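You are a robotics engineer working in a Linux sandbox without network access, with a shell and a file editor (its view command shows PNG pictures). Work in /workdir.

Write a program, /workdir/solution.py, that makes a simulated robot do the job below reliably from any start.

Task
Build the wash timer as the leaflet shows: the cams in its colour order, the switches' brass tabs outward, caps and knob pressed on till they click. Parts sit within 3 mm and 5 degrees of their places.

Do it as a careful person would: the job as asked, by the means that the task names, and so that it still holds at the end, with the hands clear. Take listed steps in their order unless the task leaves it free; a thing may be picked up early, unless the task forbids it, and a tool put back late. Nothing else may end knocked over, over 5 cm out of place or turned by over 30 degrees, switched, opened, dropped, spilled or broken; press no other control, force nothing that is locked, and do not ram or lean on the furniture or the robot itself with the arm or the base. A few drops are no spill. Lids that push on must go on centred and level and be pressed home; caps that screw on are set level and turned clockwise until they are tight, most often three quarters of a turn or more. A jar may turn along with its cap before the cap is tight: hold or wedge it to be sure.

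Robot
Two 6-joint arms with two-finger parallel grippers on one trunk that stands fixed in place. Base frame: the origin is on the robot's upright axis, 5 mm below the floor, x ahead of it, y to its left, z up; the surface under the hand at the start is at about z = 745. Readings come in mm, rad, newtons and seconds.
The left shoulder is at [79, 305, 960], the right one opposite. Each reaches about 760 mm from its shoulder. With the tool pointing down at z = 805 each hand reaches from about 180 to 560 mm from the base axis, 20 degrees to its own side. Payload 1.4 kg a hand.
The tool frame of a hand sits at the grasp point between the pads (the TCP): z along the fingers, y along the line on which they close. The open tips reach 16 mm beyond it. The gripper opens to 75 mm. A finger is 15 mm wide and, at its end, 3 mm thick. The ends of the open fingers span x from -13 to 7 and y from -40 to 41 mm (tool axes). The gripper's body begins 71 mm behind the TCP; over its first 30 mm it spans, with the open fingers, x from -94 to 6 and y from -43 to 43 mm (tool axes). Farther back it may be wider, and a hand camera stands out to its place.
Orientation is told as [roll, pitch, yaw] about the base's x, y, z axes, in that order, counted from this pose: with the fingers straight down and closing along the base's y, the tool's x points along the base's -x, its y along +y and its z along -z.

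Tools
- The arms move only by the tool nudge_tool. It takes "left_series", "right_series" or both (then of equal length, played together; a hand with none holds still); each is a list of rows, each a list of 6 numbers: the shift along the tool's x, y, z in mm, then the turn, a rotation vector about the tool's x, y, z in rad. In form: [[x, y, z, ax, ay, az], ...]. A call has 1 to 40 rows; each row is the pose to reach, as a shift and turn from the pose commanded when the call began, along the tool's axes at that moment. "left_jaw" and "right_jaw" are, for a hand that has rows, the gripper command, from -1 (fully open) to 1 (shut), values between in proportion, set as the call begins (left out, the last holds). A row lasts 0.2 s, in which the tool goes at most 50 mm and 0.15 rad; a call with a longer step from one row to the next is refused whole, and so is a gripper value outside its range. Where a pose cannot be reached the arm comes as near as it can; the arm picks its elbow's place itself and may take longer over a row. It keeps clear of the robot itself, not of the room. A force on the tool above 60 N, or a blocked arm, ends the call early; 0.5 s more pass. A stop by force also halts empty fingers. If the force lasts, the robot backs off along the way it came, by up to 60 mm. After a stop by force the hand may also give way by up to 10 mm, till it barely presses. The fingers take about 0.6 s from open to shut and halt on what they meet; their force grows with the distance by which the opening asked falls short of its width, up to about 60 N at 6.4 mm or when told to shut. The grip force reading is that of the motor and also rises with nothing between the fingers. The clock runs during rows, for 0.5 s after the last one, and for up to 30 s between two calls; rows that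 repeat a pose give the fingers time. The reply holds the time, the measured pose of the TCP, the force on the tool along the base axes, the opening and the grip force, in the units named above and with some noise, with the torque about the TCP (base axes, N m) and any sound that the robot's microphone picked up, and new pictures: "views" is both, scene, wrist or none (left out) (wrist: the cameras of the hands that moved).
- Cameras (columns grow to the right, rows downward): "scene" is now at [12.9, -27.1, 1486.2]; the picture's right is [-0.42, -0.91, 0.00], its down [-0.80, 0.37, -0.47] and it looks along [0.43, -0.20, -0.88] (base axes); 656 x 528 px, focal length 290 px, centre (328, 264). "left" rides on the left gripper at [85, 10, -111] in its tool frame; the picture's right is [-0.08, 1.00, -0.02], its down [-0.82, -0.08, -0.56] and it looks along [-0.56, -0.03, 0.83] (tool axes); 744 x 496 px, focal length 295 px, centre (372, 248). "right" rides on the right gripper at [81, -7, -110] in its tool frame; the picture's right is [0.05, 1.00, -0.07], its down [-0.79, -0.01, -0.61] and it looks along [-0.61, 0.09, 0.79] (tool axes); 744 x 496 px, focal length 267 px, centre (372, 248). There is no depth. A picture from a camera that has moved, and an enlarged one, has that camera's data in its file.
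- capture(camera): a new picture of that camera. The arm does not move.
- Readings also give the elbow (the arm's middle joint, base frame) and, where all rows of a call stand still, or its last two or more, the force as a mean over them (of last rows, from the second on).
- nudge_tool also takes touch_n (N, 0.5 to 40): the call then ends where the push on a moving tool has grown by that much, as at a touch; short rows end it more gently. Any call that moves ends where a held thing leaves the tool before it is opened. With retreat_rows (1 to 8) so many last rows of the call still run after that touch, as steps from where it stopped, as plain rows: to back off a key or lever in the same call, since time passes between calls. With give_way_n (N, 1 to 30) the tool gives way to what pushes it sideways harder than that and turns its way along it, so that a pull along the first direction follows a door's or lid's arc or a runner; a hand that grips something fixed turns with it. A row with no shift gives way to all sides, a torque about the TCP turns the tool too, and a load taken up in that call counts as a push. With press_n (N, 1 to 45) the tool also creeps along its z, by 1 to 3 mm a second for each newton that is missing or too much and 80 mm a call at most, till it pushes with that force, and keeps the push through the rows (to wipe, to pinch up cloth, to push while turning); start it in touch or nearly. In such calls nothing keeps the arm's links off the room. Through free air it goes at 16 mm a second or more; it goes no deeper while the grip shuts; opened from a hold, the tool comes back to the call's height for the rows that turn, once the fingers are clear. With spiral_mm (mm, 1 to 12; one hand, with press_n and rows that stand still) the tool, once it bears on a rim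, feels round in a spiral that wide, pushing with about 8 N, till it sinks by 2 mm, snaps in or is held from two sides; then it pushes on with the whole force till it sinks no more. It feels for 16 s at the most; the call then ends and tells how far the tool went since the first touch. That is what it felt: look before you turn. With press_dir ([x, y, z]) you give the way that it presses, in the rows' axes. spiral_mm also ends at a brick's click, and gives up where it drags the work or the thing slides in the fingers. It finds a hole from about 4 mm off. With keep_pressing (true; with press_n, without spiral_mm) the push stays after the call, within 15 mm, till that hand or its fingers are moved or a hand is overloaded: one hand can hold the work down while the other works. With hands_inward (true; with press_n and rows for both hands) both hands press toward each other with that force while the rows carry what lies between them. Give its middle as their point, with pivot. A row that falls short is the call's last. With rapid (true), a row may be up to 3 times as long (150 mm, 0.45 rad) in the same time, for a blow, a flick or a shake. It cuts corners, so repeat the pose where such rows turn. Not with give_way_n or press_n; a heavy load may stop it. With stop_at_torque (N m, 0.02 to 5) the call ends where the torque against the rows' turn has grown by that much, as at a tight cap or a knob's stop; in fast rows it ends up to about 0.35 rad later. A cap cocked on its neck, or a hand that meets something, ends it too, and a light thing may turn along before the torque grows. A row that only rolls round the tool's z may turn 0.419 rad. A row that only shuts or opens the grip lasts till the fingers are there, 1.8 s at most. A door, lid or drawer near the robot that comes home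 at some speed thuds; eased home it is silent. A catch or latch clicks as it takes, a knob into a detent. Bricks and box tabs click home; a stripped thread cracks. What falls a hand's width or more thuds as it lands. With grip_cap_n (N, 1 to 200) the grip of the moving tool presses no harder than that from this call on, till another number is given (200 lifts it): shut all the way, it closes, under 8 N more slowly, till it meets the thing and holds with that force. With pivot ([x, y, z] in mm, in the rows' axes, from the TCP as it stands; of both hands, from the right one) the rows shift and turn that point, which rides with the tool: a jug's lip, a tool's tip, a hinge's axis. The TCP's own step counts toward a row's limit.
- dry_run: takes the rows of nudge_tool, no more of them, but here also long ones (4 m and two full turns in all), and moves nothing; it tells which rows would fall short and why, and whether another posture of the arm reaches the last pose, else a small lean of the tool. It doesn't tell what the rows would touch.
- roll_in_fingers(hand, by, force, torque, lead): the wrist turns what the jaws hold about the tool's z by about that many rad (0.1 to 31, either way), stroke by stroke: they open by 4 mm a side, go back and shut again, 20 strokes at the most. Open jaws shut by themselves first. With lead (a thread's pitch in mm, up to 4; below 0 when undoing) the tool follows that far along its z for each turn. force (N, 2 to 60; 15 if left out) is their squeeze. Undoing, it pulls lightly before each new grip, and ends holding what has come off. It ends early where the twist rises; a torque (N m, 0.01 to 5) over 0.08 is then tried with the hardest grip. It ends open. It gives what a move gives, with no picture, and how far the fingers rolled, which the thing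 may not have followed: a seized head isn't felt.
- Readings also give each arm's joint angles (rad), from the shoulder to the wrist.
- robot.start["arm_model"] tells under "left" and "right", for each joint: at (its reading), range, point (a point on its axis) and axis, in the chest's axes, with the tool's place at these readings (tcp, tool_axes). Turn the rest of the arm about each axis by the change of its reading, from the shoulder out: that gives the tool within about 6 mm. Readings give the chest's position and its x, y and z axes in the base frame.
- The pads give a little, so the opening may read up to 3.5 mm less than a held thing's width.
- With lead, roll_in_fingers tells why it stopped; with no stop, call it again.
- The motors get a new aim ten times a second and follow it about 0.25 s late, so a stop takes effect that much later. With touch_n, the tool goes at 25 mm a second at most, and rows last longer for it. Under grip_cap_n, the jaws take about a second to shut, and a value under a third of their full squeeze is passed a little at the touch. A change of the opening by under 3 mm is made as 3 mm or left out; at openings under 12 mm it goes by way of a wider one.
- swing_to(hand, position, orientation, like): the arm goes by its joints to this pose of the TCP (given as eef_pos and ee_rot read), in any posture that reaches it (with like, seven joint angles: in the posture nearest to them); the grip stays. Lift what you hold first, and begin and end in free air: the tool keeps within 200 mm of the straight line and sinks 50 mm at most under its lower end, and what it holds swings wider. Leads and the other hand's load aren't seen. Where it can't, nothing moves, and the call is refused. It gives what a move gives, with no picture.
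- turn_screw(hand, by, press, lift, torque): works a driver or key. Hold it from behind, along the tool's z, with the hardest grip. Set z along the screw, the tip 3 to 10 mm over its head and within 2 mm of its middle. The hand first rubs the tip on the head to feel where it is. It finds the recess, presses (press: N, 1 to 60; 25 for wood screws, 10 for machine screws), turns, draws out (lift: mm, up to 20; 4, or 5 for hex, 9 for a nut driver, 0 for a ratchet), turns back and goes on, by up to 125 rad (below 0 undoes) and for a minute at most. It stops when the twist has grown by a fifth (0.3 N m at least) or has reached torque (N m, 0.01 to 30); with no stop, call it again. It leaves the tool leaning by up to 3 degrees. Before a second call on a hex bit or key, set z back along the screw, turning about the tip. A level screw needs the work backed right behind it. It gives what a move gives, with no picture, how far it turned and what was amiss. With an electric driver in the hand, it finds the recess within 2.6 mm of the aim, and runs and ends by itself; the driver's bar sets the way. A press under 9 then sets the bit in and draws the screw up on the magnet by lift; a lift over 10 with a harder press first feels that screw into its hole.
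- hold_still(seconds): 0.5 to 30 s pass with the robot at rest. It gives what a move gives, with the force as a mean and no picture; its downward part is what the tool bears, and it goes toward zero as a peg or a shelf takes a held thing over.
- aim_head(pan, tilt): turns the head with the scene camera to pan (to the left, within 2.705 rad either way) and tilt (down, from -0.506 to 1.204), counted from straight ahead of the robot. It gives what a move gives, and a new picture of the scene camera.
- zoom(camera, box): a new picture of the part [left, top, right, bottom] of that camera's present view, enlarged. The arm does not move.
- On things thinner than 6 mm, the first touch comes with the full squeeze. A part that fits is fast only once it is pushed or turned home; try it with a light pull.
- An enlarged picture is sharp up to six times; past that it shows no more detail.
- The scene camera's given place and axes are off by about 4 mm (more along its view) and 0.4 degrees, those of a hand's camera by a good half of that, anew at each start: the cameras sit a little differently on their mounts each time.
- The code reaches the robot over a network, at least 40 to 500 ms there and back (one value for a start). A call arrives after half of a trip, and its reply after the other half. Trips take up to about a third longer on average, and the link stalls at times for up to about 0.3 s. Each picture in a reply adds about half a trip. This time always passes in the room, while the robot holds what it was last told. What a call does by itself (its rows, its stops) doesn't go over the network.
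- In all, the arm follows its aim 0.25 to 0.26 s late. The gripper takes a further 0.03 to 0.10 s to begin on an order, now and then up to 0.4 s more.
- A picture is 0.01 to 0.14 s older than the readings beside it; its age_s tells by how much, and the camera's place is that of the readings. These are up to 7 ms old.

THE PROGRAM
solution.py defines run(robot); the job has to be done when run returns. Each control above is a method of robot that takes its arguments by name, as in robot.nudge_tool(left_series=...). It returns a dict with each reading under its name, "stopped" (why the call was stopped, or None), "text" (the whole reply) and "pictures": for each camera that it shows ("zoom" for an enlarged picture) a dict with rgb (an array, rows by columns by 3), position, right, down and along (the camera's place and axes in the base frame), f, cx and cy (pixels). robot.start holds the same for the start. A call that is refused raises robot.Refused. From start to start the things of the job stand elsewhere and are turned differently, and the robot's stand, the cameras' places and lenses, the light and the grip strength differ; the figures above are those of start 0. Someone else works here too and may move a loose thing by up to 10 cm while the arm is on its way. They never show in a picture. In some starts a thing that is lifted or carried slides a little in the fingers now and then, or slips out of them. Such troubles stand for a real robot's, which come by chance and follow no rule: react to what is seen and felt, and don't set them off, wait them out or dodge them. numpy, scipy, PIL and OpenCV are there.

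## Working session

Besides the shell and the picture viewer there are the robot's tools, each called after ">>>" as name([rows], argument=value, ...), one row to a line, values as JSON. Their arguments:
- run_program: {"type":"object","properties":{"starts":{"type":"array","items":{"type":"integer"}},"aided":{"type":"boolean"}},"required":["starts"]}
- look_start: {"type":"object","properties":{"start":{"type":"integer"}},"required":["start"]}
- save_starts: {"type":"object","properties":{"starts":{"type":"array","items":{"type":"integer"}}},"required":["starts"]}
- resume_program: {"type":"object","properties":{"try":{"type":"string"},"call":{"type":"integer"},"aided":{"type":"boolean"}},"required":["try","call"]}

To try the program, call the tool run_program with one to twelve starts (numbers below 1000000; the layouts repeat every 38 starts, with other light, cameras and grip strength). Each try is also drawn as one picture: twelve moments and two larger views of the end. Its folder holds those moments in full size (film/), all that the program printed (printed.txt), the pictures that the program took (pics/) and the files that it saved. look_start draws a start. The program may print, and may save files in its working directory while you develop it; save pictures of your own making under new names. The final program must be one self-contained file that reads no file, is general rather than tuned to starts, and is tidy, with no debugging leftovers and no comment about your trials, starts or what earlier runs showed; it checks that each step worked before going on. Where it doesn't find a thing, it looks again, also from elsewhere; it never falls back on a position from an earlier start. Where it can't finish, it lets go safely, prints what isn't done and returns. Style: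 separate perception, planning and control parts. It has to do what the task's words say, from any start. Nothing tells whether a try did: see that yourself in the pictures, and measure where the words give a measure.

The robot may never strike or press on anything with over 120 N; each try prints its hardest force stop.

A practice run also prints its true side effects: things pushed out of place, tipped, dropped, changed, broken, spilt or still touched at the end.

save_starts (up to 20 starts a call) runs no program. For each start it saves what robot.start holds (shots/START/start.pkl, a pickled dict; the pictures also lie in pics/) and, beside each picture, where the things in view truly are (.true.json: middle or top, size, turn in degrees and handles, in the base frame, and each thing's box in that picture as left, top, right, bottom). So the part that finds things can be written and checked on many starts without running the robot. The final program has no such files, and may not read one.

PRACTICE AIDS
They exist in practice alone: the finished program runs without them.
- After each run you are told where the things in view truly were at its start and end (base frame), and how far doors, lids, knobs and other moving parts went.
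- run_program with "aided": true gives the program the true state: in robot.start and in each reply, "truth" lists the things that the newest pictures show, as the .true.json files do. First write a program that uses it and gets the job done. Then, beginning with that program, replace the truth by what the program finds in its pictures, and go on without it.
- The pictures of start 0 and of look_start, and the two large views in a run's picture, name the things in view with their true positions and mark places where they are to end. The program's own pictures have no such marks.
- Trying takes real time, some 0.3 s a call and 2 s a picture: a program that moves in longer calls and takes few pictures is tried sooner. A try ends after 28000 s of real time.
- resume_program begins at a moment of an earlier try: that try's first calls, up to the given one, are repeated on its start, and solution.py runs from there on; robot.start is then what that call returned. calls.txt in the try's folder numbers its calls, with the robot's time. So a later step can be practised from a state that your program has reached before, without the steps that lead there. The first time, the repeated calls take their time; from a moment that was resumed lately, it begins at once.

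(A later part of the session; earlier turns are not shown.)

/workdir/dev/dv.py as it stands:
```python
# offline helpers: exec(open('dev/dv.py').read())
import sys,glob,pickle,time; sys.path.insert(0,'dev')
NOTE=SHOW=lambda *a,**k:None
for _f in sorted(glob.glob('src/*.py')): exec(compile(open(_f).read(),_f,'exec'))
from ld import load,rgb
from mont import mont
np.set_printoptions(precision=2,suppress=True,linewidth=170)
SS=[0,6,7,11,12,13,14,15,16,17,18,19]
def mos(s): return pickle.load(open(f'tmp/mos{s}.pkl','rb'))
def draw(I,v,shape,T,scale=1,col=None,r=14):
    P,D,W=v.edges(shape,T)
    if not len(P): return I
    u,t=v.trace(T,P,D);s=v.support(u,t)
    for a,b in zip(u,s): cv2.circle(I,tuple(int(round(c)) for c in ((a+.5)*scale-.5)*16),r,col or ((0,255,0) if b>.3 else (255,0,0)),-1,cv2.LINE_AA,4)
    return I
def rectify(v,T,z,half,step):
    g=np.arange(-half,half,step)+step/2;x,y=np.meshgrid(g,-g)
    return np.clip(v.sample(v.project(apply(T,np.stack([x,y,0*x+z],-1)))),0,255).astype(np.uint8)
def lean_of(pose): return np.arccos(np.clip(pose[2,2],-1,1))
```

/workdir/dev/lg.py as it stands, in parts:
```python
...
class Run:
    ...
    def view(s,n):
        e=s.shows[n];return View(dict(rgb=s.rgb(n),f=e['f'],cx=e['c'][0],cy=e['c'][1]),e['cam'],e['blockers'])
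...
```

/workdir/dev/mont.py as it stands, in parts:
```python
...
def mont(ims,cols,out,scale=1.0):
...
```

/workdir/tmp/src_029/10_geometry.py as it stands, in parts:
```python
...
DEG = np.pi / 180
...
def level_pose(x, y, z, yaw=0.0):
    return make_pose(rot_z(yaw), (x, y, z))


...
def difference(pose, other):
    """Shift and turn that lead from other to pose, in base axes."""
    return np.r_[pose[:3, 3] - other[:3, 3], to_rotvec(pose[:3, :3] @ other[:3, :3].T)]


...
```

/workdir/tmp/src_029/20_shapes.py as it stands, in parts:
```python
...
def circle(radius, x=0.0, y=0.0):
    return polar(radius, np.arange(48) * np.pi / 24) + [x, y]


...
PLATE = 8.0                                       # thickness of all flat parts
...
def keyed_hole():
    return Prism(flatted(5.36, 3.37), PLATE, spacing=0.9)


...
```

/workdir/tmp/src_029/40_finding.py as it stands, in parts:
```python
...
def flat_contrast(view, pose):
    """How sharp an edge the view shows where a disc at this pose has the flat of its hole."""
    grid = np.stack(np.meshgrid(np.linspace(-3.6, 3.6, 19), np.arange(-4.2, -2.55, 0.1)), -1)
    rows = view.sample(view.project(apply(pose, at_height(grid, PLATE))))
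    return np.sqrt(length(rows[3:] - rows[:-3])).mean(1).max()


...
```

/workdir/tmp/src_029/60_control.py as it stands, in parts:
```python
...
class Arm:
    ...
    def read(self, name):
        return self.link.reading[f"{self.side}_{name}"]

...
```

>>> run_program(starts=[80,82,90,92,96,98,99,100,101,102,103,114])

```text
start 80: the program ran to its end; ended at 2096 s after 1445 calls; force stops 0; side effects: none; picture: runs/029_start80/film.png
truly, at the start (base frame, mm): timer gearbox middle [520.0, -23.0, 800.0], turned -62.0 degrees; ratchet wheel middle [566.0, 187.0, 746.0], turned -176.0 degrees; red cam middle [606.0, 274.0, 746.0], turned 32.0 degrees; switch block middle [383.0, -274.0, 746.0], turned -44.0 degrees; white cam middle [679.0, 181.0, 746.0], turned -31.0 degrees; switch block middle [305.0, -229.0, 742.0], turned 3.0 degrees; blue cam middle [713.0, 302.0, 746.0], turned -149.0 degrees; switch block middle [352.0, -384.0, 746.0], turned -45.0 degrees; yellow cam middle [508.0, 205.0, 746.0], turned 90.0 degrees; switch block middle [466.0, -287.0, 746.0], turned -115.0 degrees; green cam middle [423.0, 271.0, 742.0], turned -94.0 degrees; switch block middle [433.0, -332.0, 746.0], turned -153.0 degrees; orange cam middle [575.0, 369.0, 746.0], turned -54.0 degrees; switch block middle [422.0, -408.0, 746.0], turned -156.0 degrees; pillar middle [532.0, -208.0, 771.0], turned 140.0 degrees; pillar middle [445.0, -204.0, 771.0], turned -159.0 degrees
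truly, at the end (base frame, mm): timer gearbox middle [436.0, 6.0, 800.0], turned -85.0 degrees; ratchet wheel middle [436.0, 7.0, 780.0], turned -85.0 degrees; blue cam middle [436.0, 6.0, 804.0], turned -84.0 degrees; yellow cam middle [437.0, 6.0, 812.0], turned -85.0 degrees; switch block middle [441.0, -43.0, 796.0], turned -85.0 degrees; green cam middle [436.0, 6.0, 820.0], turned -84.0 degrees; orange cam middle [436.0, 6.0, 828.0], turned -85.0 degrees; pillar middle [428.0, 94.0, 805.0], turned 57.0 degrees; pillar middle [444.0, -82.0, 805.0], turned -154.0 degrees; bridge plate middle [437.0, 6.0, 838.0], turned 95.0 degrees; programme dial middle [436.0, 7.0, 846.0], turned -85.0 degrees; timer knob middle [436.0, 6.0, 860.0], turned -178.0 degrees
The timer is built.
calls [1445, 824] wall 4184 cpu 402 sim 2093.5

start 82: the program ran to its end; ended at 1959 s after 1305 calls; force stops 0; side effects: none; picture: runs/029_start82/film.png
truly, at the start (base frame, mm): timer gearbox middle [485.0, -183.0, 810.0], turned -74.0 degrees; ratchet wheel middle [441.0, 156.0, 756.0], turned 30.0 degrees; red cam middle [514.0, 175.0, 756.0], turned -101.0 degrees; switch block middle [339.0, -417.0, 752.0], turned 114.0 degrees; white cam middle [349.0, 148.0, 752.0], turned -162.0 degrees; switch block middle [462.0, -499.0, 756.0], turned -173.0 degrees; blue cam middle [603.0, 280.0, 752.0], turned -56.0 degrees; switch block middle [356.0, -537.0, 752.0], turned -163.0 degrees; yellow cam middle [613.0, 127.0, 756.0], turned -174.0 degrees; switch block middle [524.0, -426.0, 756.0], turned 131.0 degrees; green cam middle [437.0, 27.0, 756.0], turned -79.0 degrees; switch block middle [528.0, -495.0, 756.0], turned 82.0 degrees; orange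 cam middle [471.0, 265.0, 752.0], turned 87.0 degrees; switch block middle [474.0, -559.0, 756.0], turned 141.0 degrees; pillar middle [529.0, -360.0, 781.0], turned -142.0 degrees; pillar middle [472.0, -365.0, 781.0], turned -123.0 degrees
truly, at the end (base frame, mm): timer gearbox middle [484.0, -183.0, 810.0], turned -75.0 degrees; ratchet wheel middle [484.0, -183.0, 790.0], turned -74.0 degrees; red cam middle [484.0, -183.0, 798.0], turned -75.0 degrees; white cam middle [484.0, -183.0, 806.0], turned -75.0 degrees; blue cam middle [484.0, -183.0, 814.0], turned -75.0 degrees; green cam middle [485.0, -183.0, 830.0], turned -74.0 degrees; orange cam middle [484.0, -183.0, 838.0], turned -74.0 degrees; switch block middle [498.0, -232.0, 838.0], turned -75.0 degrees; pillar middle [507.0, -268.0, 815.0], turned 158.0 degrees; pillar middle [461.0, -98.0, 815.0], turned -108.0 degrees; bridge plate middle [485.0, -183.0, 848.0], turned -75.0 degrees; programme dial middle [484.0, -183.0, 856.0], turned -75.0 degrees; retaining cap middle [461.0, -98.0, 859.0], turned 90.0 degrees; retaining cap middle [508.0, -268.0, 859.0], turned -159.0 degrees; timer knob middle [484.0, -183.0, 869.0], turned 151.0 degrees
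354 trouble what=the switch is not where it was
The timer is built.
calls [1305, 763] wall 3547 cpu 362 sim 1956.3

start 90: the program ran to its end; ended at 2499 s after 1449 calls; force stops 0; side effects: none; picture: runs/029_start90/film.png
truly, at the start (base frame, mm): timer gearbox middle [488.0, -29.0, 804.0], turned -150.0 degrees; ratchet wheel middle [505.0, 367.0, 750.0], turned -30.0 degrees; red cam middle [539.0, 187.0, 750.0], turned -44.0 degrees; switch block middle [553.0, -257.0, 750.0], turned 114.0 degrees; white cam middle [347.0, 224.0, 746.0], turned -53.0 degrees; switch block middle [580.0, -307.0, 750.0], turned 114.0 degrees; blue cam middle [529.0, 453.0, 746.0], turned 163.0 degrees; switch block middle [474.0, -397.0, 746.0], turned -110.0 degrees; yellow cam middle [452.0, 163.0, 750.0], turned 53.0 degrees; switch block middle [574.0, -377.0, 750.0], turned 36.0 degrees; green cam middle [316.0, 297.0, 746.0], turned 138.0 degrees; switch block middle [661.0, -297.0, 750.0], turned -155.0 degrees; orange cam middle [370.0, 409.0, 746.0], turned -117.0 degrees; switch block middle [451.0, -275.0, 746.0], turned -33.0 degrees; pillar middle [638.0, -206.0, 775.0], turned -124.0 degrees; pillar middle [579.0, -177.0, 775.0], turned 41.0 degrees
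truly, at the end (base frame, mm): timer gearbox middle [459.0, -27.0, 804.0], turned -104.0 degrees; ratchet wheel middle [458.0, -27.0, 784.0], turned -92.0 degrees; red cam middle [459.0, -27.0, 792.0], turned -104.0 degrees; switch block middle [446.0, -75.0, 800.0], turned -104.0 degrees; white cam middle [459.0, -27.0, 800.0], turned -104.0 degrees; switch block middle [446.0, -76.0, 808.0], turned -103.0 degrees; blue cam middle [459.0, -27.0, 808.0], turned -104.0 degrees; switch block middle [447.0, -75.0, 792.0], turned -104.0 degrees; yellow cam middle [459.0, -27.0, 816.0], turned -104.0 degrees; switch block middle [447.0, -75.0, 824.0], turned -104.0 degrees; green cam middle [459.0, -27.0, 824.0], turned -104.0 degrees; switch block middle [446.0, -75.0, 832.0], turned -104.0 degrees; orange cam middle [459.0, -27.0, 832.0], turned -104.0 degrees; switch block middle [446.0, -75.0, 816.0], turned -104.0 degrees; pillar middle [480.0, 58.0, 809.0], turned -153.0 degrees; pillar middle [436.0, -113.0, 809.0], turned 72.0 degrees
The timer is built.
calls [1449, 831] wall 4505 cpu 393 sim 2491.9

start 92: the program ran to its end; ended at 2744 s after 1491 calls; force stops 0; side effects: none; picture: runs/029_start92/film.png
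truly, at the start (base frame, mm): timer gearbox middle [497.0, -149.0, 809.0], turned 19.0 degrees; ratchet wheel middle [432.0, 130.0, 755.0], turned -137.0 degrees; red cam middle [528.0, 304.0, 751.0], turned -9.0 degrees; switch block middle [433.0, -387.0, 755.0], turned -28.0 degrees; white cam middle [525.0, 123.0, 755.0], turned 168.0 degrees; switch block middle [374.0, -420.0, 751.0], turned 137.0 degrees; blue cam middle [508.0, 215.0, 755.0], turned 11.0 degrees; switch block middle [445.0, -520.0, 755.0], turned 28.0 degrees; yellow cam middle [432.0, 56.0, 755.0], turned 117.0 degrees; switch block middle [532.0, -425.0, 755.0], turned -130.0 degrees; green cam middle [578.0, 148.0, 755.0], turned 11.0 degrees; switch block middle [352.0, -487.0, 751.0], turned 99.0 degrees; orange cam middle [361.0, 96.0, 751.0], turned -174.0 degrees; switch block middle [495.0, -511.0, 755.0], turned 1.0 degrees; pillar middle [551.0, -362.0, 780.0], turned -122.0 degrees; pillar middle [486.0, -339.0, 780.0], turned 29.0 degrees
truly, at the end (base frame, mm): timer gearbox middle [497.0, -149.0, 809.0], turned 19.0 degrees; ratchet wheel middle [497.0, -149.0, 789.0], turned 18.0 degrees; red cam middle [497.0, -149.0, 797.0], turned 18.0 degrees; white cam middle [497.0, -149.0, 805.0], turned 18.0 degrees; blue cam middle [497.0, -149.0, 813.0], turned 19.0 degrees; yellow cam middle [497.0, -149.0, 821.0], turned 19.0 degrees; orange cam middle [497.0, -149.0, 837.0], turned 19.0 degrees; pillar middle [413.0, -177.0, 814.0], turned 43.0 degrees; bridge plate middle [497.0, -150.0, 847.0], turned 19.0 degrees; programme dial middle [497.0, -150.0, 855.0], turned 18.0 degrees; retaining cap middle [414.0, -178.0, 858.0], turned 86.0 degrees; retaining cap middle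 [580.0, -121.0, 858.0], turned -42.0 degrees; timer knob middle [497.0, -149.0, 868.0], turned -71.0 degrees
328 trouble what=the white cam is not where it was
The timer is built.
calls [1491, 840] wall 5328 cpu 396 sim 2735.0

start 96: the program ran to its end; ended at 1971 s after 1349 calls; force stops 0; side effects: none; picture: runs/029_start96/film.png
truly, at the start (base frame, mm): timer gearbox middle [466.0, -217.0, 807.0], turned -143.0 degrees; ratchet wheel middle [611.0, 73.0, 753.0], turned 160.0 degrees; red cam middle [350.0, 166.0, 749.0], turned 63.0 degrees; switch block middle [420.0, -434.0, 753.0], turned 109.0 degrees; white cam middle [547.0, 75.0, 753.0], turned -164.0 degrees; switch block middle [422.0, -497.0, 753.0], turned 114.0 degrees; blue cam middle [514.0, 254.0, 749.0], turned -147.0 degrees; switch block middle [410.0, -566.0, 753.0], turned -118.0 degrees; yellow cam middle [492.0, 143.0, 753.0], turned -58.0 degrees; switch block middle [490.0, -462.0, 753.0], turned -132.0 degrees; green cam middle [589.0, 244.0, 749.0], turned -75.0 degrees; switch block middle [336.0, -449.0, 749.0], turned -132.0 degrees; orange cam middle [450.0, 29.0, 753.0], turned -171.0 degrees; switch block middle [326.0, -574.0, 749.0], turned 74.0 degrees; pillar middle [532.0, -377.0, 777.0], turned 66.0 degrees; pillar middle [479.0, -409.0, 777.0], turned 105.0 degrees
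truly, at the end (base frame, mm): timer gearbox middle [466.0, -217.0, 807.0], turned -143.0 degrees; ratchet wheel middle [466.0, -218.0, 787.0], turned -143.0 degrees; red cam middle [467.0, -217.0, 794.0], turned -143.0 degrees; white cam middle [466.0, -217.0, 802.0], turned -143.0 degrees; switch block middle [426.0, -248.0, 834.0], turned -142.0 degrees; yellow cam middle [466.0, -217.0, 818.0], turned -143.0 degrees; orange cam middle [466.0, -218.0, 834.0], turned -143.0 degrees; pillar middle [535.0, -164.0, 811.0], turned 74.0 degrees; pillar middle [397.0, -270.0, 811.0], turned 61.0 degrees; bridge plate middle [466.0, -217.0, 844.0], turned -142.0 degrees; programme dial middle [466.0, -217.0, 852.0], turned -142.0 degrees; retaining cap middle [396.0, -271.0, 856.0], turned 52.0 degrees; retaining cap middle [536.0, -164.0, 856.0], turned -78.0 degrees; timer knob middle [466.0, -217.0, 866.0], turned -171.0 degrees
The timer is built.
calls [1349, 780] wall 3772 cpu 374 sim 1968.8

start 98: the program ran to its end; ended at 1941 s after 1395 calls; force stops 0; side effects: none; picture: runs/029_start98/film.png
truly, at the start (base frame, mm): timer gearbox middle [494.0, -89.0, 797.0], turned -18.0 degrees; ratchet wheel middle [432.0, 133.0, 743.0], turned 54.0 degrees; red cam middle [490.0, 405.0, 739.0], turned -115.0 degrees; switch block middle [491.0, -284.0, 743.0], turned -77.0 degrees; white cam middle [289.0, 241.0, 739.0], turned -9.0 degrees; switch block middle [529.0, -362.0, 743.0], turned -82.0 degrees; blue cam middle [320.0, 163.0, 739.0], turned 77.0 degrees; switch block middle [396.0, -316.0, 739.0], turned 162.0 degrees; yellow cam middle [368.0, 297.0, 743.0], turned 125.0 degrees; switch block middle [577.0, -284.0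, 743.0], turned -129.0 degrees; green cam middle [562.0, 308.0, 743.0], turned 129.0 degrees; switch block middle [514.0, -427.0, 743.0], turned 66.0 degrees; orange cam middle [503.0, 135.0, 743.0], turned -132.0 degrees; switch block middle [626.0, -358.0, 743.0], turned 71.0 degrees; pillar middle [592.0, -241.0, 768.0], turned -158.0 degrees; pillar middle [539.0, -258.0, 768.0], turned 113.0 degrees
truly, at the end (base frame, mm): timer gearbox middle [442.0, -69.0, 797.0], turned -41.0 degrees; ratchet wheel middle [442.0, -68.0, 777.0], turned -41.0 degrees; red cam middle [442.0, -69.0, 785.0], turned -41.0 degrees; switch block middle [479.0, -102.0, 801.0], turned -41.0 degrees; white cam middle [442.0, -69.0, 793.0], turned -41.0 degrees; switch block middle [479.0, -101.0, 785.0], turned -41.0 degrees; blue cam middle [442.0, -69.0, 801.0], turned -42.0 degrees; switch block middle [479.0, -102.0, 793.0], turned -41.0 degrees; yellow cam middle [442.0, -69.0, 809.0], turned -41.0 degrees; switch block middle [480.0, -101.0, 817.0], turned -41.0 degrees; switch block middle [480.0, -101.0, 809.0], turned -41.0 degrees; orange cam middle [442.0, -69.0, 825.0], turned -41.0 degrees; switch block middle [480.0, -101.0, 825.0], turned -41.0 degrees; pillar middle [375.0, -11.0, 802.0], turned 24.0 degrees; pillar middle [508.0, -126.0, 802.0], turned 86.0 degrees; bridge plate middle [441.0, -69.0, 835.0], turned -41.0 degrees
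610 trouble what=the yellow cam is not where it was
1329 trouble what=the knob is not where it was
The timer is built.
calls [1395, 822] wall 3685 cpu 383 sim 1939.5

start 99: the program ran to its end; ended at 1807 s after 1297 calls; force stops 0; side effects: none; picture: runs/029_start99/film.png
truly, at the start (base frame, mm): timer gearbox middle [372.0, -123.0, 800.0], turned 179.0 degrees; ratchet wheel middle [510.0, 108.0, 746.0], turned 42.0 degrees; red cam middle [564.0, 294.0, 746.0], turned -180.0 degrees; switch block middle [305.0, -344.0, 742.0], turned 3.0 degrees; white cam middle [272.0, 259.0, 742.0], turned -19.0 degrees; switch block middle [428.0, -402.0, 746.0], turned 37.0 degrees; blue cam middle [289.0, 359.0, 742.0], turned 29.0 degrees; switch block middle [324.0, -436.0, 742.0], turned 143.0 degrees; yellow cam middle [441.0, 87.0, 746.0], turned -20.0 degrees; switch block middle [463.0, -322.0, 746.0], turned 6.0 degrees; green cam middle [572.0, 208.0, 746.0], turned 11.0 degrees; switch block middle [411.0, -340.0, 746.0], turned 88.0 degrees; orange cam middle [270.0, 162.0, 742.0], turned -11.0 degrees; switch block middle [531.0, -437.0, 746.0], turned 127.0 degrees; pillar middle [500.0, -232.0, 771.0], turned -40.0 degrees; pillar middle [453.0, -267.0, 771.0], turned -127.0 degrees
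truly, at the end (base frame, mm): timer gearbox middle [372.0, -123.0, 800.0], turned 179.0 degrees; ratchet wheel middle [372.0, -123.0, 780.0], turned 179.0 degrees; red cam middle [372.0, -123.0, 788.0], turned 179.0 degrees; switch block middle [322.0, -122.0, 828.0], turned 180.0 degrees; white cam middle [372.0, -124.0, 796.0], turned 179.0 degrees; switch block middle [322.0, -123.0, 812.0], turned -180.0 degrees; blue cam middle [372.0, -123.0, 804.0], turned 179.0 degrees; yellow cam middle [372.0, -123.0, 812.0], turned 179.0 degrees; switch block middle [322.0, -122.0, 820.0], turned 180.0 degrees; switch block middle [322.0, -122.0, 788.0], turned 180.0 degrees; orange cam middle [372.0, -123.0, 828.0], turned 179.0 degrees; switch block middle [322.0, -123.0, 804.0], turned -180.0 degrees; pillar middle [459.0, -125.0, 805.0], turned -9.0 degrees; pillar middle [283.0, -122.0, 805.0], turned -37.0 degrees; bridge plate middle [371.0, -123.0, 838.0], turned 179.0 degrees; programme dial middle [372.0, -123.0, 846.0], turned 179.0 degrees
The timer is built.
calls [1297, 744] wall 3620 cpu 349 sim 1806.1

start 100: the program ran to its end; ended at 2045 s after 1338 calls; force stops 0; side effects: none; picture: runs/029_start100/film.png
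truly, at the start (base frame, mm): timer gearbox middle [505.0, 25.0, 796.0], turned 98.0 degrees; ratchet wheel middle [444.0, 233.0, 742.0], turned -124.0 degrees; red cam middle [606.0, 468.0, 738.0], turned -133.0 degrees; switch block middle [390.0, -265.0, 738.0], turned 36.0 degrees; white cam middle [466.0, 460.0, 738.0], turned -50.0 degrees; switch block middle [503.0, -252.0, 742.0], turned -12.0 degrees; blue cam middle [341.0, 287.0, 738.0], turned 15.0 degrees; switch block middle [485.0, -331.0, 742.0], turned -170.0 degrees; yellow cam middle [427.0, 326.0, 742.0], turned 48.0 degrees; switch block middle [568.0, -206.0, 742.0], turned 105.0 degrees; green cam middle [382.0, 455.0, 738.0], turned -16.0 degrees; switch block middle [574.0, -269.0, 742.0], turned -6.0 degrees; orange cam middle [503.0, 234.0, 742.0], turned -135.0 degrees; switch block middle [547.0, -329.0, 742.0], turned 108.0 degrees; pillar middle [592.0, -169.0, 767.0], turned -82.0 degrees; pillar middle [524.0, -167.0, 767.0], turned -176.0 degrees
truly, at the end (base frame, mm): timer gearbox middle [447.0, 22.0, 796.0], turned 97.0 degrees; ratchet wheel middle [447.0, 23.0, 776.0], turned 97.0 degrees; red cam middle [447.0, 23.0, 784.0], turned 97.0 degrees; switch block middle [441.0, 72.0, 808.0], turned 97.0 degrees; white cam middle [447.0, 23.0, 792.0], turned 97.0 degrees; switch block middle [440.0, 72.0, 792.0], turned 96.0 degrees; blue cam middle [446.0, 23.0, 800.0], turned 98.0 degrees; switch block middle [440.0, 72.0, 816.0], turned 97.0 degrees; yellow cam middle [447.0, 23.0, 808.0], turned 97.0 degrees; switch block middle [441.0, 72.0, 824.0], turned 97.0 degrees; green cam middle [447.0, 23.0, 816.0], turned 98.0 degrees; switch block middle [440.0, 72.0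, 800.0], turned 96.0 degrees; orange cam middle [447.0, 22.0, 824.0], turned 97.0 degrees; switch block middle [441.0, 72.0, 784.0], turned 97.0 degrees; pillar middle [457.0, -65.0, 801.0], turned -120.0 degrees; pillar middle [435.0, 109.0, 801.0], turned 101.0 degrees
158 trouble what=the switch is not where it was
The timer is built.
calls [1338, 769] wall 3877 cpu 369 sim 2041.8

start 101: the program ran to its end; ended at 2023 s after 1216 calls; force stops 0; side effects: none; picture: runs/029_start101/film.png
truly, at the start (base frame, mm): timer gearbox middle [376.0, -280.0, 794.0], turned -18.0 degrees; ratchet wheel middle [441.0, -41.0, 740.0], turned -95.0 degrees; red cam middle [507.0, -13.0, 740.0], turned -33.0 degrees; switch block middle [362.0, -472.0, 740.0], turned -107.0 degrees; white cam middle [394.0, 192.0, 736.0], turned 42.0 degrees; switch block middle [345.0, -548.0, 740.0], turned 180.0 degrees; blue cam middle [497.0, 188.0, 736.0], turned -154.0 degrees; switch block middle [321.0, -612.0, 740.0], turned -58.0 degrees; yellow cam middle [542.0, 91.0, 740.0], turned -71.0 degrees; switch block middle [429.0, -507.0, 740.0], turned 135.0 degrees; green cam middle [622.0, 48.0, 740.0], turned 140.0 degrees; switch block middle [248.0, -498.0, 736.0], turned -75.0 degrees; orange cam middle [648.0, 157.0, 736.0], turned 107.0 degrees; switch block middle [412.0, -581.0, 740.0], turned -179.0 degrees; pillar middle [463.0, -430.0, 765.0], turned -55.0 degrees; pillar middle [424.0, -420.0, 765.0], turned 135.0 degrees
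truly, at the end (base frame, mm): timer gearbox middle [376.0, -280.0, 794.0], turned -18.0 degrees; ratchet wheel middle [376.0, -280.0, 774.0], turned -19.0 degrees; red cam middle [376.0, -280.0, 782.0], turned -18.0 degrees; white cam middle [377.0, -280.0, 790.0], turned -18.0 degrees; blue cam middle [376.0, -280.0, 798.0], turned -18.0 degrees; yellow cam middle [376.0, -280.0, 806.0], turned -17.0 degrees; pillar middle [292.0, -252.0, 799.0], turned 24.0 degrees; bridge plate middle [376.0, -280.0, 832.0], turned 162.0 degrees; programme dial middle [377.0, -280.0, 840.0], turned -19.0 degrees; retaining cap middle [293.0, -253.0, 844.0], turned 93.0 degrees; timer knob middle [376.0, -280.0, 854.0], turned 76.0 degrees; switch tray middle [430.0, -540.0, 742.0], turned -102.0 degrees
The timer is built.
calls [1216, 709] wall 3540 cpu 328 sim 2017.3

start 102: the program ran to its end; ended at 1920 s after 1317 calls; force stops 0; side effects: none; picture: runs/029_start102/film.png
truly, at the start (base frame, mm): timer gearbox middle [394.0, -218.0, 800.0], turned 64.0 degrees; ratchet wheel middle [500.0, -15.0, 746.0], turned 10.0 degrees; red cam middle [545.0, 94.0, 746.0], turned 101.0 degrees; switch block middle [368.0, -479.0, 746.0], turned -63.0 degrees; white cam middle [473.0, 144.0, 746.0], turned 142.0 degrees; switch block middle [446.0, -457.0, 746.0], turned 1.0 degrees; blue cam middle [454.0, 74.0, 746.0], turned -19.0 degrees; switch block middle [421.0, -606.0, 746.0], turned 77.0 degrees; yellow cam middle [424.0, 12.0, 746.0], turned 63.0 degrees; switch block middle [288.0, -459.0, 742.0], turned -6.0 degrees; green cam middle [532.0, 228.0, 742.0], turned -158.0 degrees; switch block middle [430.0, -533.0, 746.0], turned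 112.0 degrees; orange cam middle [618.0, 24.0, 746.0], turned 50.0 degrees; switch block middle [495.0, -575.0, 746.0], turned -86.0 degrees; pillar middle [469.0, -415.0, 771.0], turned 143.0 degrees; pillar middle [434.0, -407.0, 771.0], turned 105.0 degrees
truly, at the end (base frame, mm): timer gearbox middle [396.0, -219.0, 800.0], turned 64.0 degrees; ratchet wheel middle [396.0, -219.0, 780.0], turned 64.0 degrees; red cam middle [395.0, -219.0, 788.0], turned 64.0 degrees; white cam middle [395.0, -219.0, 796.0], turned 64.0 degrees; blue cam middle [395.0, -219.0, 804.0], turned 64.0 degrees; yellow cam middle [396.0, -219.0, 812.0], turned 64.0 degrees; switch block middle [418.0, -174.0, 828.0], turned 63.0 degrees; green cam middle [396.0, -219.0, 820.0], turned 64.0 degrees; orange cam middle [396.0, -220.0, 828.0], turned 64.0 degrees; switch block middle [418.0, -174.0, 788.0], turned 65.0 degrees; pillar middle [358.0, -299.0, 805.0], turned -152.0 degrees; pillar middle [434.0, -140.0, 805.0], turned 93.0 degrees; bridge plate middle [395.0, -220.0, 838.0], turned -116.0 degrees; programme dial middle [396.0, -219.0, 846.0], turned 64.0 degrees; retaining cap middle [434.0, -140.0, 849.0], turned -75.0 degrees; retaining cap middle [357.0, -298.0, 849.0], turned -120.0 degrees
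The timer is built.
calls [1317, 794] wall 3709 cpu 367 sim 1917.2

start 103: the program ran to its end; ended at 1890 s after 1306 calls; force stops 0; side effects: none; picture: runs/029_start103/film.png
truly, at the start (base frame, mm): timer gearbox middle [439.0, -271.0, 807.0], turned 158.0 degrees; ratchet wheel middle [421.0, -82.0, 753.0], turned 61.0 degrees; red cam middle [391.0, 68.0, 749.0], turned 147.0 degrees; switch block middle [332.0, -540.0, 753.0], turned -27.0 degrees; white cam middle [418.0, 165.0, 749.0], turned -18.0 degrees; switch block middle [347.0, -668.0, 753.0], turned -70.0 degrees; blue cam middle [489.0, -30.0, 753.0], turned 1.0 degrees; yellow cam middle [578.0, 23.0, 753.0], turned -35.0 degrees; switch block middle [418.0, -528.0, 753.0], turned -114.0 degrees; green cam middle [642.0, 112.0, 749.0], turned 20.0 degrees; switch block middle [376.0, -608.0, 753.0], turned -4.0 degrees; orange cam middle [358.0, -33.0, 749.0], turned 111.0 degrees; switch block middle [414.0, -653.0, 753.0], turned 168.0 degrees; pillar middle [462.0, -500.0, 778.0], turned -104.0 degrees; pillar middle [374.0, -496.0, 778.0], turned -16.0 degrees; bridge plate middle [519.0, -611.0, 753.0], turned 82.0 degrees
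truly, at the end (base frame, mm): timer gearbox middle [439.0, -271.0, 807.0], turned 158.0 degrees; ratchet wheel middle [439.0, -271.0, 787.0], turned 158.0 degrees; red cam middle [440.0, -271.0, 795.0], turned 157.0 degrees; switch block middle [393.0, -251.0, 827.0], turned 159.0 degrees; white cam middle [439.0, -271.0, 803.0], turned 159.0 degrees; blue cam middle [439.0, -270.0, 811.0], turned 159.0 degrees; yellow cam middle [439.0, -271.0, 819.0], turned 158.0 degrees; switch block middle [393.0, -252.0, 835.0], turned 159.0 degrees; green cam middle [440.0, -271.0, 827.0], turned 158.0 degrees; orange cam middle [440.0, -271.0, 835.0], turned 159.0 degrees; pillar middle [521.0, -303.0, 812.0], turned -112.0 degrees; pillar middle [358.0, -238.0, 812.0], turned 52.0 degrees; bridge plate middle [439.0, -270.0, 845.0], turned 158.0 degrees; programme dial middle [439.0, -271.0, 853.0], turned 158.0 degrees; retaining cap middle [521.0, -303.0, 856.0], turned 123.0 degrees; retaining cap middle [357.0, -238.0, 856.0], turned -98.0 degrees
705 trouble what=the green cam is not where it was
The timer is built.
calls [1306, 761] wall 3687 cpu 366 sim 1887.8

start 114: the program ran to its end; ended at 1892 s after 1259 calls; force stops 0; side effects: none; picture: runs/029_start114/film.png
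truly, at the start (base frame, mm): timer gearbox middle [458.0, -226.0, 807.0], turned 47.0 degrees; ratchet wheel middle [677.0, 88.0, 753.0], turned 178.0 degrees; red cam middle [613.0, 57.0, 753.0], turned 32.0 degrees; switch block middle [403.0, -457.0, 753.0], turned 124.0 degrees; white cam middle [446.0, 233.0, 749.0], turned 111.0 degrees; switch block middle [248.0, -575.0, 749.0], turned -176.0 degrees; blue cam middle [506.0, 147.0, 753.0], turned -30.0 degrees; switch block middle [363.0, -586.0, 753.0], turned -62.0 degrees; yellow cam middle [469.0, -23.0, 753.0], turned -53.0 degrees; switch block middle [502.0, -497.0, 753.0], turned 80.0 degrees; green cam middle [689.0, 169.0, 749.0], turned -102.0 degrees; switch block middle [303.0, -426.0, 749.0], turned 70.0 degrees; orange cam middle [398.0, 42.0, 749.0], turned 108.0 degrees; switch block middle [436.0, -536.0, 753.0], turned 166.0 degrees; pillar middle [493.0, -420.0, 778.0], turned -87.0 degrees; pillar middle [461.0, -432.0, 778.0], turned 164.0 degrees
truly, at the end (base frame, mm): timer gearbox middle [458.0, -226.0, 807.0], turned 47.0 degrees; ratchet wheel middle [458.0, -226.0, 787.0], turned 47.0 degrees; red cam middle [457.0, -226.0, 795.0], turned 47.0 degrees; white cam middle [457.0, -227.0, 803.0], turned 47.0 degrees; switch block middle [492.0, -190.0, 835.0], turned 47.0 degrees; blue cam middle [457.0, -226.0, 811.0], turned 48.0 degrees; yellow cam middle [458.0, -226.0, 819.0], turned 47.0 degrees; green cam middle [458.0, -226.0, 827.0], turned 47.0 degrees; orange cam middle [458.0, -226.0, 835.0], turned 48.0 degrees; pillar middle [398.0, -291.0, 812.0], turned -43.0 degrees; pillar middle [517.0, -162.0, 812.0], turned -89.0 degrees; bridge plate middle [458.0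, -226.0, 845.0], turned 47.0 degrees; programme dial middle [550.0, -62.0, 753.0], turned -126.0 degrees; retaining cap middle [307.0, -509.0, 752.0], turned 19.0 degrees; retaining cap middle [518.0, -162.0, 856.0], turned 170.0 degrees; timer knob middle [484.0, -586.0, 758.0], turned -105.0 degrees
1155 trouble what=the cap is out of reach
1168 trouble what=the cap is out of reach
1181 trouble what=the cap is out of reach
1194 trouble what=the cap is out of reach
1207 trouble what=the cap is out of reach
1220 trouble what=the cap is out of reach
1233 trouble what=the cap is out of reach
1246 trouble what=the cap is out of reach
1259 trouble what=the cap is out of reach
Stopped: the cap is out of reach. Not fitted: cap, dial, knob.
calls [1259, 773] wall 3370 cpu 368 sim 1830.5
```

```bash
cd /workdir && dev/n.sh 029:90 '.' 100 260 | grep -v "own\|lift" | head -60; cat dev/cr.py; sed -n '/^def ratchet_shape/,/^def /p;/^def d_hole/,/^def /p;/^def keyhole/,/^def /p' src/20_shapes.py; grep -n "HOLE" src/20_shapes.py
```

```text
112 survey g=0.93 n=20 of=20 trays=[644.9 -272.2 9.97 521.0 290.7 11.0] low=[(0.74, 'ratchet wheel')]
112 slid miss=[0.32 1.80 0.00 0.00 0.00 -0.26]
112 move kind=ratchet wheel side=left cost=1.95 tilt=18.00 stop=False
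114   (lying pic 66 score 0.97)
114 seen d=[-3.47 -1.98 -0.15 0.29 -0.07 0.54]
116   (lying pic 67 score 0.97)
116 seen2 d=[0.39 -0.76 0.62 -0.15 -0.04 -0.08] miss=[0.10 0.04 0.68 -0.19 -0.03 -0.11]
120   (held pic 68 score 0.97)
120 taken w=48.60 d=[1.01 -0.16 0.52 -0.02 0.11 0.02]
123   (held pic 69 score 0.92)
124   (gearbox pic 70 score 0.89)
124 gearbox d=[1.84 -0.76 1.46 -0.26 0.02 0.04]
126   (gearbox pic 71 score 0.89)
126 aim miss=[2.50 -2.56 -7.19 -0.42 -0.50 -0.13] left=[3.45 -3.40 0.35 -0.14] trim=[-1.03 -0.16 -0.11]
128   (gearbox pic 72 score 0.88)
128 aim miss=[0.62 0.03 -7.31 0.13 -0.13 0.08] left=[1.56 -0.80 0.10 0.08] trim=[-0.38 0.11 0.06]
130   (gearbox pic 73 score 0.89)
130 aim miss=[-1.21 1.01 -4.48 0.32 0.17 0.06] left=[-0.64 0.51 -0.06 0.06] trim=[0.17 0.01 0.06]
132   (gearbox pic 74 score 0.89)
132 aim miss=[1.50 -1.02 -4.41 -0.15 -0.31 0.07] left=[2.11 -1.55 0.18 0.07] trim=[-0.58 0.04 0.07]
134   (gearbox pic 75 score 0.89)
134 aim miss=[-1.48 1.27 -4.58 0.32 0.22 -0.04] left=[-0.89 0.75 -0.10 -0.05] trim=[0.26 0.00 -0.05]
136   (gearbox pic 76 score 0.89)
136 aim miss=[-1.04 1.01 -4.61 0.30 0.22 -0.04] left=[-0.44 0.49 -0.06 -0.04] trim=[0.15 0.03 -0.05]
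137 tap depth=5 at=[-0.50 -0.82 -2.47]
138 tap depth=9 at=[-1.26 -0.03 -10.7]
139   (held pic 77 score 0.88)
140   (gearbox pic 78 score 0.89)
140 tapped kind=ratchet wheel at=[0.94 -0.61 -9.89 -0.83 -0.59 0.04] az=[-0.95 -0.06]
141 lowered at=[1.66 -2.75 -0.11 -0.40 -0.15 -0.21]
144   (gearbox pic 79 score 0.88)
145   (seated pic 80 score 0.96)
145 seated kind=ratchet wheel score=0.96 at=[0.44 -0.40 -0.95 0.00 0.13 -0.05]
160 survey g=0.92 n=19 of=19 trays=[645.9 -272.0 9.97 521.8 291.9 11.0] low=[(0.92, 'switch')]
160 move kind=switch side=right cost=0.02 tilt=10.00 stop=False
162   (lying pic 94 score 0.98)
162 seen d=[4.28 -3.76 2.29 -0.41 -0.05 0.04]
164   (lying pic 95 score 0.98)
164 seen2 d=[0.64 1.36 -0.05 0.13 -0.08 0.13] miss=[0.49 1.49 -0.16 0.16 -0.08 0.01]
168   (held pic 96 score 0.99)
168 taken w=43.20 d=[0.45 -0.29 0.19 0.13 -0.34 -0.03]
171   (held pic 97 score 0.94)
172   (gearbox pic 98 score 0.85)
172 gearbox d=[0.23 -0.16 0.95 0.04 0.02 -0.03]
174   (gearbox pic 99 score 0.86)
174 aim miss=[-0.45 -0.09 -9.63 0.16 0.02 0.15] left=[1.52 1.26 0.01 0.17] trim=[-0.41 -0.11 -0.15]
176   (gearbox pic 100 score 0.86)
176 aim miss=[-0.53 -0.53 -9.61 0.11 -0.01 -0.10] left=[1.46 0.84 0.03 -0.09] trim=[-0.38 0.03 0.09]
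178   (gearbox pic 101 score 0.88)
178 aim miss=[-4.02 -2.71 -9.47 -0.37 0.68 -0.12] left=[-2.09 -1.38 -0.05 -0.10] trim=[0.54 0.04 0.09]
180   (gearbox pic 102 score 0.85)
180 aim miss=[-0.83 -0.73 -9.57 -0.14 0.18 0.11] left=[1.14 0.62 0.03 0.12] trim=[-0.27 0.00 -0.12]
184   (gearbox pic 104 score 0.87)
184 aim miss=[-2.91 -2.01 -9.38 -0.36 0.52 -0.06] left=[-1.00 -0.70 -0.03 -0.04] trim=[0.26 0.03 0.03]
186   (gearbox pic 105 score 0.86)
186 aim miss=[-2.86 -1.98 -9.41 -0.41 0.54 -0.05] left=[-0.95 -0.66 -0.03 -0.04] trim=[0.25 0.02 0.03]
188   (gearbox pic 106 score 0.86)
188 aim miss=[-2.90 -2.02 -9.44 -0.36 0.53 -0.06] left=[-0.98 -0.69 -0.03 -0.05] trim=[0.26 0.03 0.04]
189 tap depth=5 at=[-0.85 -0.27 -3.10]
190 tap depth=9 at=[-1.48 -1.00 -8.73]
exec(open('dev/lg.py').read())
# cr.py cols run:start pics : crops round the fitted part
ims=[]
for a in sys.argv[2:]:
    if ':' in a: R=Run(a);continue
    n=int(a);e=R.shows[n];v=R.view(n);u=v.project(surroundings(K[e['kind']],e['pose'],3));c=(u.min(0)+u.max(0))/2;h=(u.max(0)-u.min(0)).max()/2;s=190/h
    I=cv2.resize(R.rgb(n),None,fx=s,fy=s,interpolation=cv2.INTER_CUBIC);I=(255*(I/255)**.6).astype(np.uint8);I=draw(I,v,R.shape(n),e['pose'],s,r=14)
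    ims.append(cv2.putText(cv2.getRectSubPix(I,(380,380),tuple(c*s)),'%d %s %.2f'%(n,e['what'],e['score']),(5,20),0,.6,(255,0,255),2))
mont(ims,int(sys.argv[1]),'tmp/m.png',1)
def ratchet_shape():
    angles = (np.arange(30)[:, None] * 12 + [0.3, 10.5]).ravel() * DEG
    return [Prism(polar(np.tile([23.0, 25.0], 30), angles), 0, PLATE, 0.9, 1, 0.3), keyed_hole()]


def dial_shape():
```

```bash
cd /workdir && sed -n '/^def keyed_hole/,/^def /p' src/20_shapes.py; cat > tmp/b.py <<'EOF'
exec(open('dev/lg.py').read())
r=Run('029:90');ims=[]
for n in (66,67,68,69,80):
    e=r.shows[n];v=r.view(n);p=e['pose']
    c=[flat_contrast(v,p@level_pose(0,0,0,t*12*DEG)) for t in range(-3,4)];print(n,np.round(c,2))
    I=rectify(v,p,PLATE,9,0.05);I=(255*(I/255)**.8).astype(np.uint8)
    for x,y in keyed_hole().points: cv2.circle(I,(int(180+x*20),int(180-y*20)),1,(255,0,0),-1)
    ims.append(I)
mont(ims,5,'tmp/m.png',1)
EOF
python3 tmp/b.py
```

```text
def keyed_hole():
    return Prism(flatted(5.36, 3.37), PLATE, spacing=0.9)


def cam_shape(notches):
66 [ 4.39  4.84  7.03 13.53  6.56  4.82  3.9 ]
67 [ 3.82  4.09  6.13 13.76  5.73  3.88  3.47]
68 [ 3.24  3.62  5.23 12.1   4.68  3.68  3.09]
69 [2.83 2.8  1.84 1.95 3.32 3.07 2.72]
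80 [2.91 3.69 5.05 6.66 9.26 4.37 2.92]
```

View /workdir/tmp/m.png

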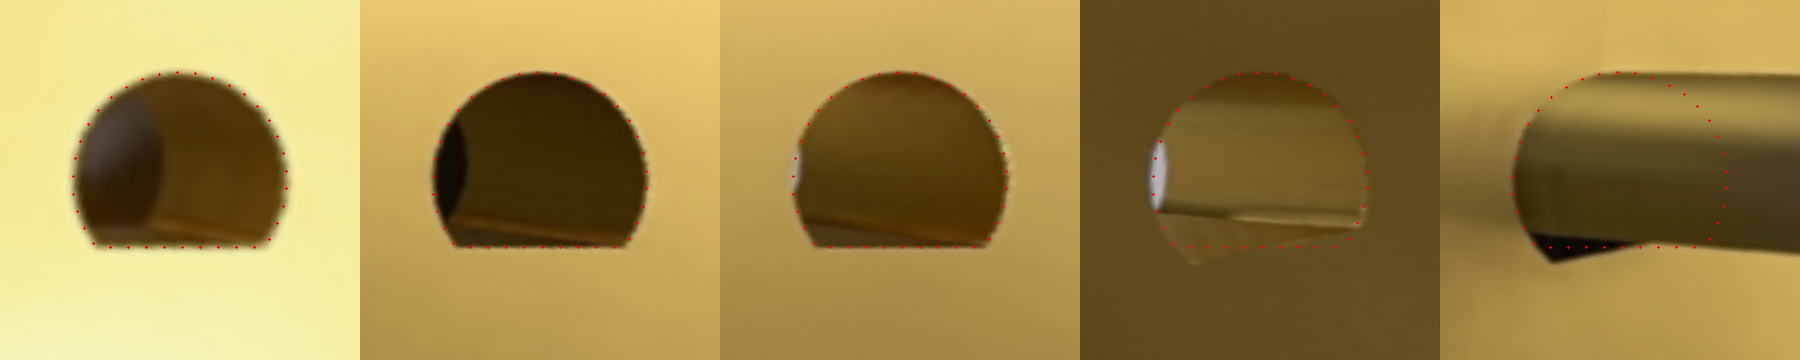

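```bash
cd /workdir && cat > tmp/b.py <<'EOF'
exec(open('dev/lg.py').read())
r=Run('029:90')
for n in (68,69,77):
    e=r.shows[n];print(n,difference(e['pose'],e['guess'])/[1,1,1,DEG,DEG,DEG],e['opening'])
print('all held/seated ratchet views: best tooth by flat contrast')
for d in sorted(glob.glob('runs/02[6-9]_*/log.pkl')):
    r=Run(d[5:-8].replace('_start',':'));out=[]
    for n,e in r.shows.items():
        if e.get('kind')=='ratchet wheel' and e['what'] in('held','seated'):
            v=r.view(n);c=np.array([flat_contrast(v,e['pose']@level_pose(0,0,0,t*12*DEG)) for t in range(-2,3)]);o=np.sort(c)
            out.append('%s%d(%.1f/%.1f y%.0f)'%(e['what'][0],c.argmax()-2,o[-1],o[-2],difference(e['pose'],e['guess'])[5]/DEG))
    print(d[5:17],' '.join(out[-4:]))
EOF
python3 tmp/b.py
```

```text
68 [-0.98  0.38 -0.84  0.02  0.02 -0.07] 48.6
69 [ 0.43  1.73 -2.05  0.05  0.01 -3.25] 48.0
77 [ 0.02 -0.05  0.08 -0.73 -0.1   0.17] 48.0
all held/seated ratchet views: best tooth by flat contrast
026_start21/ h0(6.4/3.4 y0) h0(3.7/2.7 y0) h0(10.7/8.3 y-0) s0(11.6/5.7 y-0)
026_start26/ h0(10.2/4.7 y-0) h0(4.9/4.0 y-0) h0(8.1/6.4 y0) s0(8.4/6.5 y0)
026_start39/ 
026_start42/ h0(7.9/4.7 y-0) h0(5.7/4.4 y-0) h0(6.4/4.4 y-0) s0(9.2/6.2 y0)
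026_start59/ h0(4.5/3.0 y-0) h0(6.0/3.7 y-0) h0(9.1/7.9 y0) s0(9.9/5.1 y-1)
026_start60/ h0(14.8/6.4 y-0) h0(7.5/5.7 y-0) h0(8.6/6.8 y-0) s0(12.5/6.2 y0)
026_start61/ h0(11.9/5.6 y0) h0(10.4/4.8 y-0) h0(10.3/7.1 y-0) s1(8.0/7.6 y-0)
026_start65/ h0(16.6/6.0 y-0) h0(16.0/6.4 y0) h0(16.5/9.4 y0) s0(13.6/6.4 y-0)
027_start39/ h0(2.9/2.3 y-0) h0(5.8/3.6 y0) h0(5.9/4.8 y0) s0(7.6/4.3 y-0)
027_start76/ h0(3.9/3.2 y-0) h0(7.2/4.7 y0) h0(9.7/7.0 y-0) s0(11.3/7.3 y-0)
027_start78/ h0(16.1/5.6 y0) h0(16.6/6.1 y0) h0(17.0/9.9 y-0) s0(15.2/7.2 y0)
027_start79/ h0(5.4/4.1 y-0) h0(5.2/3.8 y-0) h0(9.8/8.1 y-0) s0(8.6/5.8 y0)
027_start81/ h0(15.6/6.3 y-0) h0(5.4/5.1 y-0) h0(8.3/6.8 y-0) s0(7.7/6.0 y0)
027_start84/ h0(6.3/4.9 y-0) h0(10.1/8.1 y0) h0(9.4/8.9 y-0) s0(12.1/8.9 y-0)
027_start88/ h0(3.7/2.5 y0) h0(5.4/4.2 y-0) h0(8.1/6.4 y-0) s0(7.0/6.4 y0)
027_start91/ h0(7.3/4.0 y0) h0(5.9/3.4 y-0) h0(10.9/8.0 y-0) s0(6.9/4.2 y1)
027_start93/ h0(8.3/4.2 y-0) h0(11.3/5.4 y0) h0(13.6/9.6 y-0) s0(11.0/6.7 y0)
027_start94/ h0(7.2/3.9 y0) h0(5.3/4.3 y-0) h0(8.1/5.0 y0) s0(12.9/7.0 y-0)
027_start95/ h0(9.7/5.1 y-0) h0(9.6/5.8 y-0) h0(11.3/9.1 y-0) s0(11.0/6.0 y0)
027_start97/ 
028_start39/ h0(2.6/2.0 y-0) h0(5.9/3.8 y0) h0(6.2/5.9 y0) s0(7.7/4.5 y-0)
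028_start77/ h0(16.3/6.2 y0) h0(15.9/7.7 y-0) h0(16.4/9.1 y-2) s0(8.6/4.3 y0)
028_start78/ h0(16.7/5.7 y-0) h0(16.5/6.5 y-4) h0(16.6/9.9 y-0) s0(10.8/5.1 y-0)
028_start79/ h0(6.0/4.3 y0) h0(6.1/4.1 y0) h0(8.6/7.9 y-0) s0(6.4/4.5 y0)
028_start80/ h0(5.8/4.2 y-0) h0(6.2/5.3 y0) h0(8.7/5.9 y0) s0(6.4/5.6 y0)
028_start83/ h0(8.5/5.6 y-0) h1(5.8/4.0 y0) h0(8.1/5.8 y-0) s0(5.1/4.2 y0)
028_start85/ h0(4.6/3.1 y-0) h0(8.4/4.7 y-0) h0(10.0/8.8 y0) s0(11.5/7.1 y-0)
028_start86/ h0(4.5/3.8 y-0) h0(8.5/4.4 y-0) h0(11.0/9.2 y-0) s0(7.5/4.4 y0)
028_start87/ h0(4.1/3.6 y-0) h0(5.1/3.0 y0) h0(7.2/5.8 y-0) s0(8.9/5.5 y0)
028_start89/ h0(10.8/5.5 y-0) h0(7.3/4.1 y0) h0(10.4/8.2 y-0) s2(6.8/5.8 y0)
028_start97/ h0(3.9/2.8 y-1) h0(5.1/3.4 y0) h0(8.2/6.5 y0) s0(10.4/5.3 y0)
029_start100 h0(7.4/4.2 y-0) h0(5.5/4.2 y-0) h0(7.4/6.2 y0) s0(8.7/4.9 y0)
029_start101 h0(4.8/2.7 y-1) h0(5.0/3.9 y0) h0(7.9/6.6 y0) s0(10.5/5.8 y-0)
029_start102 h0(9.0/4.8 y-0) h0(5.2/3.4 y-0) h0(8.0/7.6 y-0) s0(8.0/4.9 y0)
029_start103 h0(11.5/6.1 y-0) h0(10.5/5.4 y-0) h0(11.8/7.8 y-0) s2(5.2/3.9 y0)
029_start114 h0(4.7/3.8 y-0) h0(8.1/4.9 y0) h0(10.9/8.8 y0) s0(10.9/6.9 y-0)
029_start80/ h0(6.6/4.6 y-0) h0(6.0/5.5 y-0) h0(8.3/5.0 y0) s0(6.1/5.2 y0)
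029_start82/ h0(4.9/3.2 y0) h0(5.4/4.0 y-0) h0(7.8/5.1 y0) s0(8.8/5.0 y1)
029_start90/ h0(12.1/5.2 y-0) h1(3.3/3.1 y-3) h1(8.8/7.1 y0) s1(9.3/6.7 y-0)
029_start92/ h0(4.0/3.9 y-0) h0(9.5/5.0 y0) h0(9.6/7.3 y0) s0(8.5/4.2 y-0)
029_start96/ h0(11.0/5.0 y-0) h0(6.3/3.8 y0) h0(11.3/8.7 y-0) s1(3.8/3.8 y-0)
029_start98/ h0(15.7/7.3 y-0) h0(7.4/5.5 y-0) h0(6.7/4.6 y-0) s0(12.3/6.1 y0)
029_start99/ h0(5.5/3.7 y-0) h0(9.4/4.5 y-0) h0(11.3/6.6 y0) s2(7.8/5.9 y-0)
```

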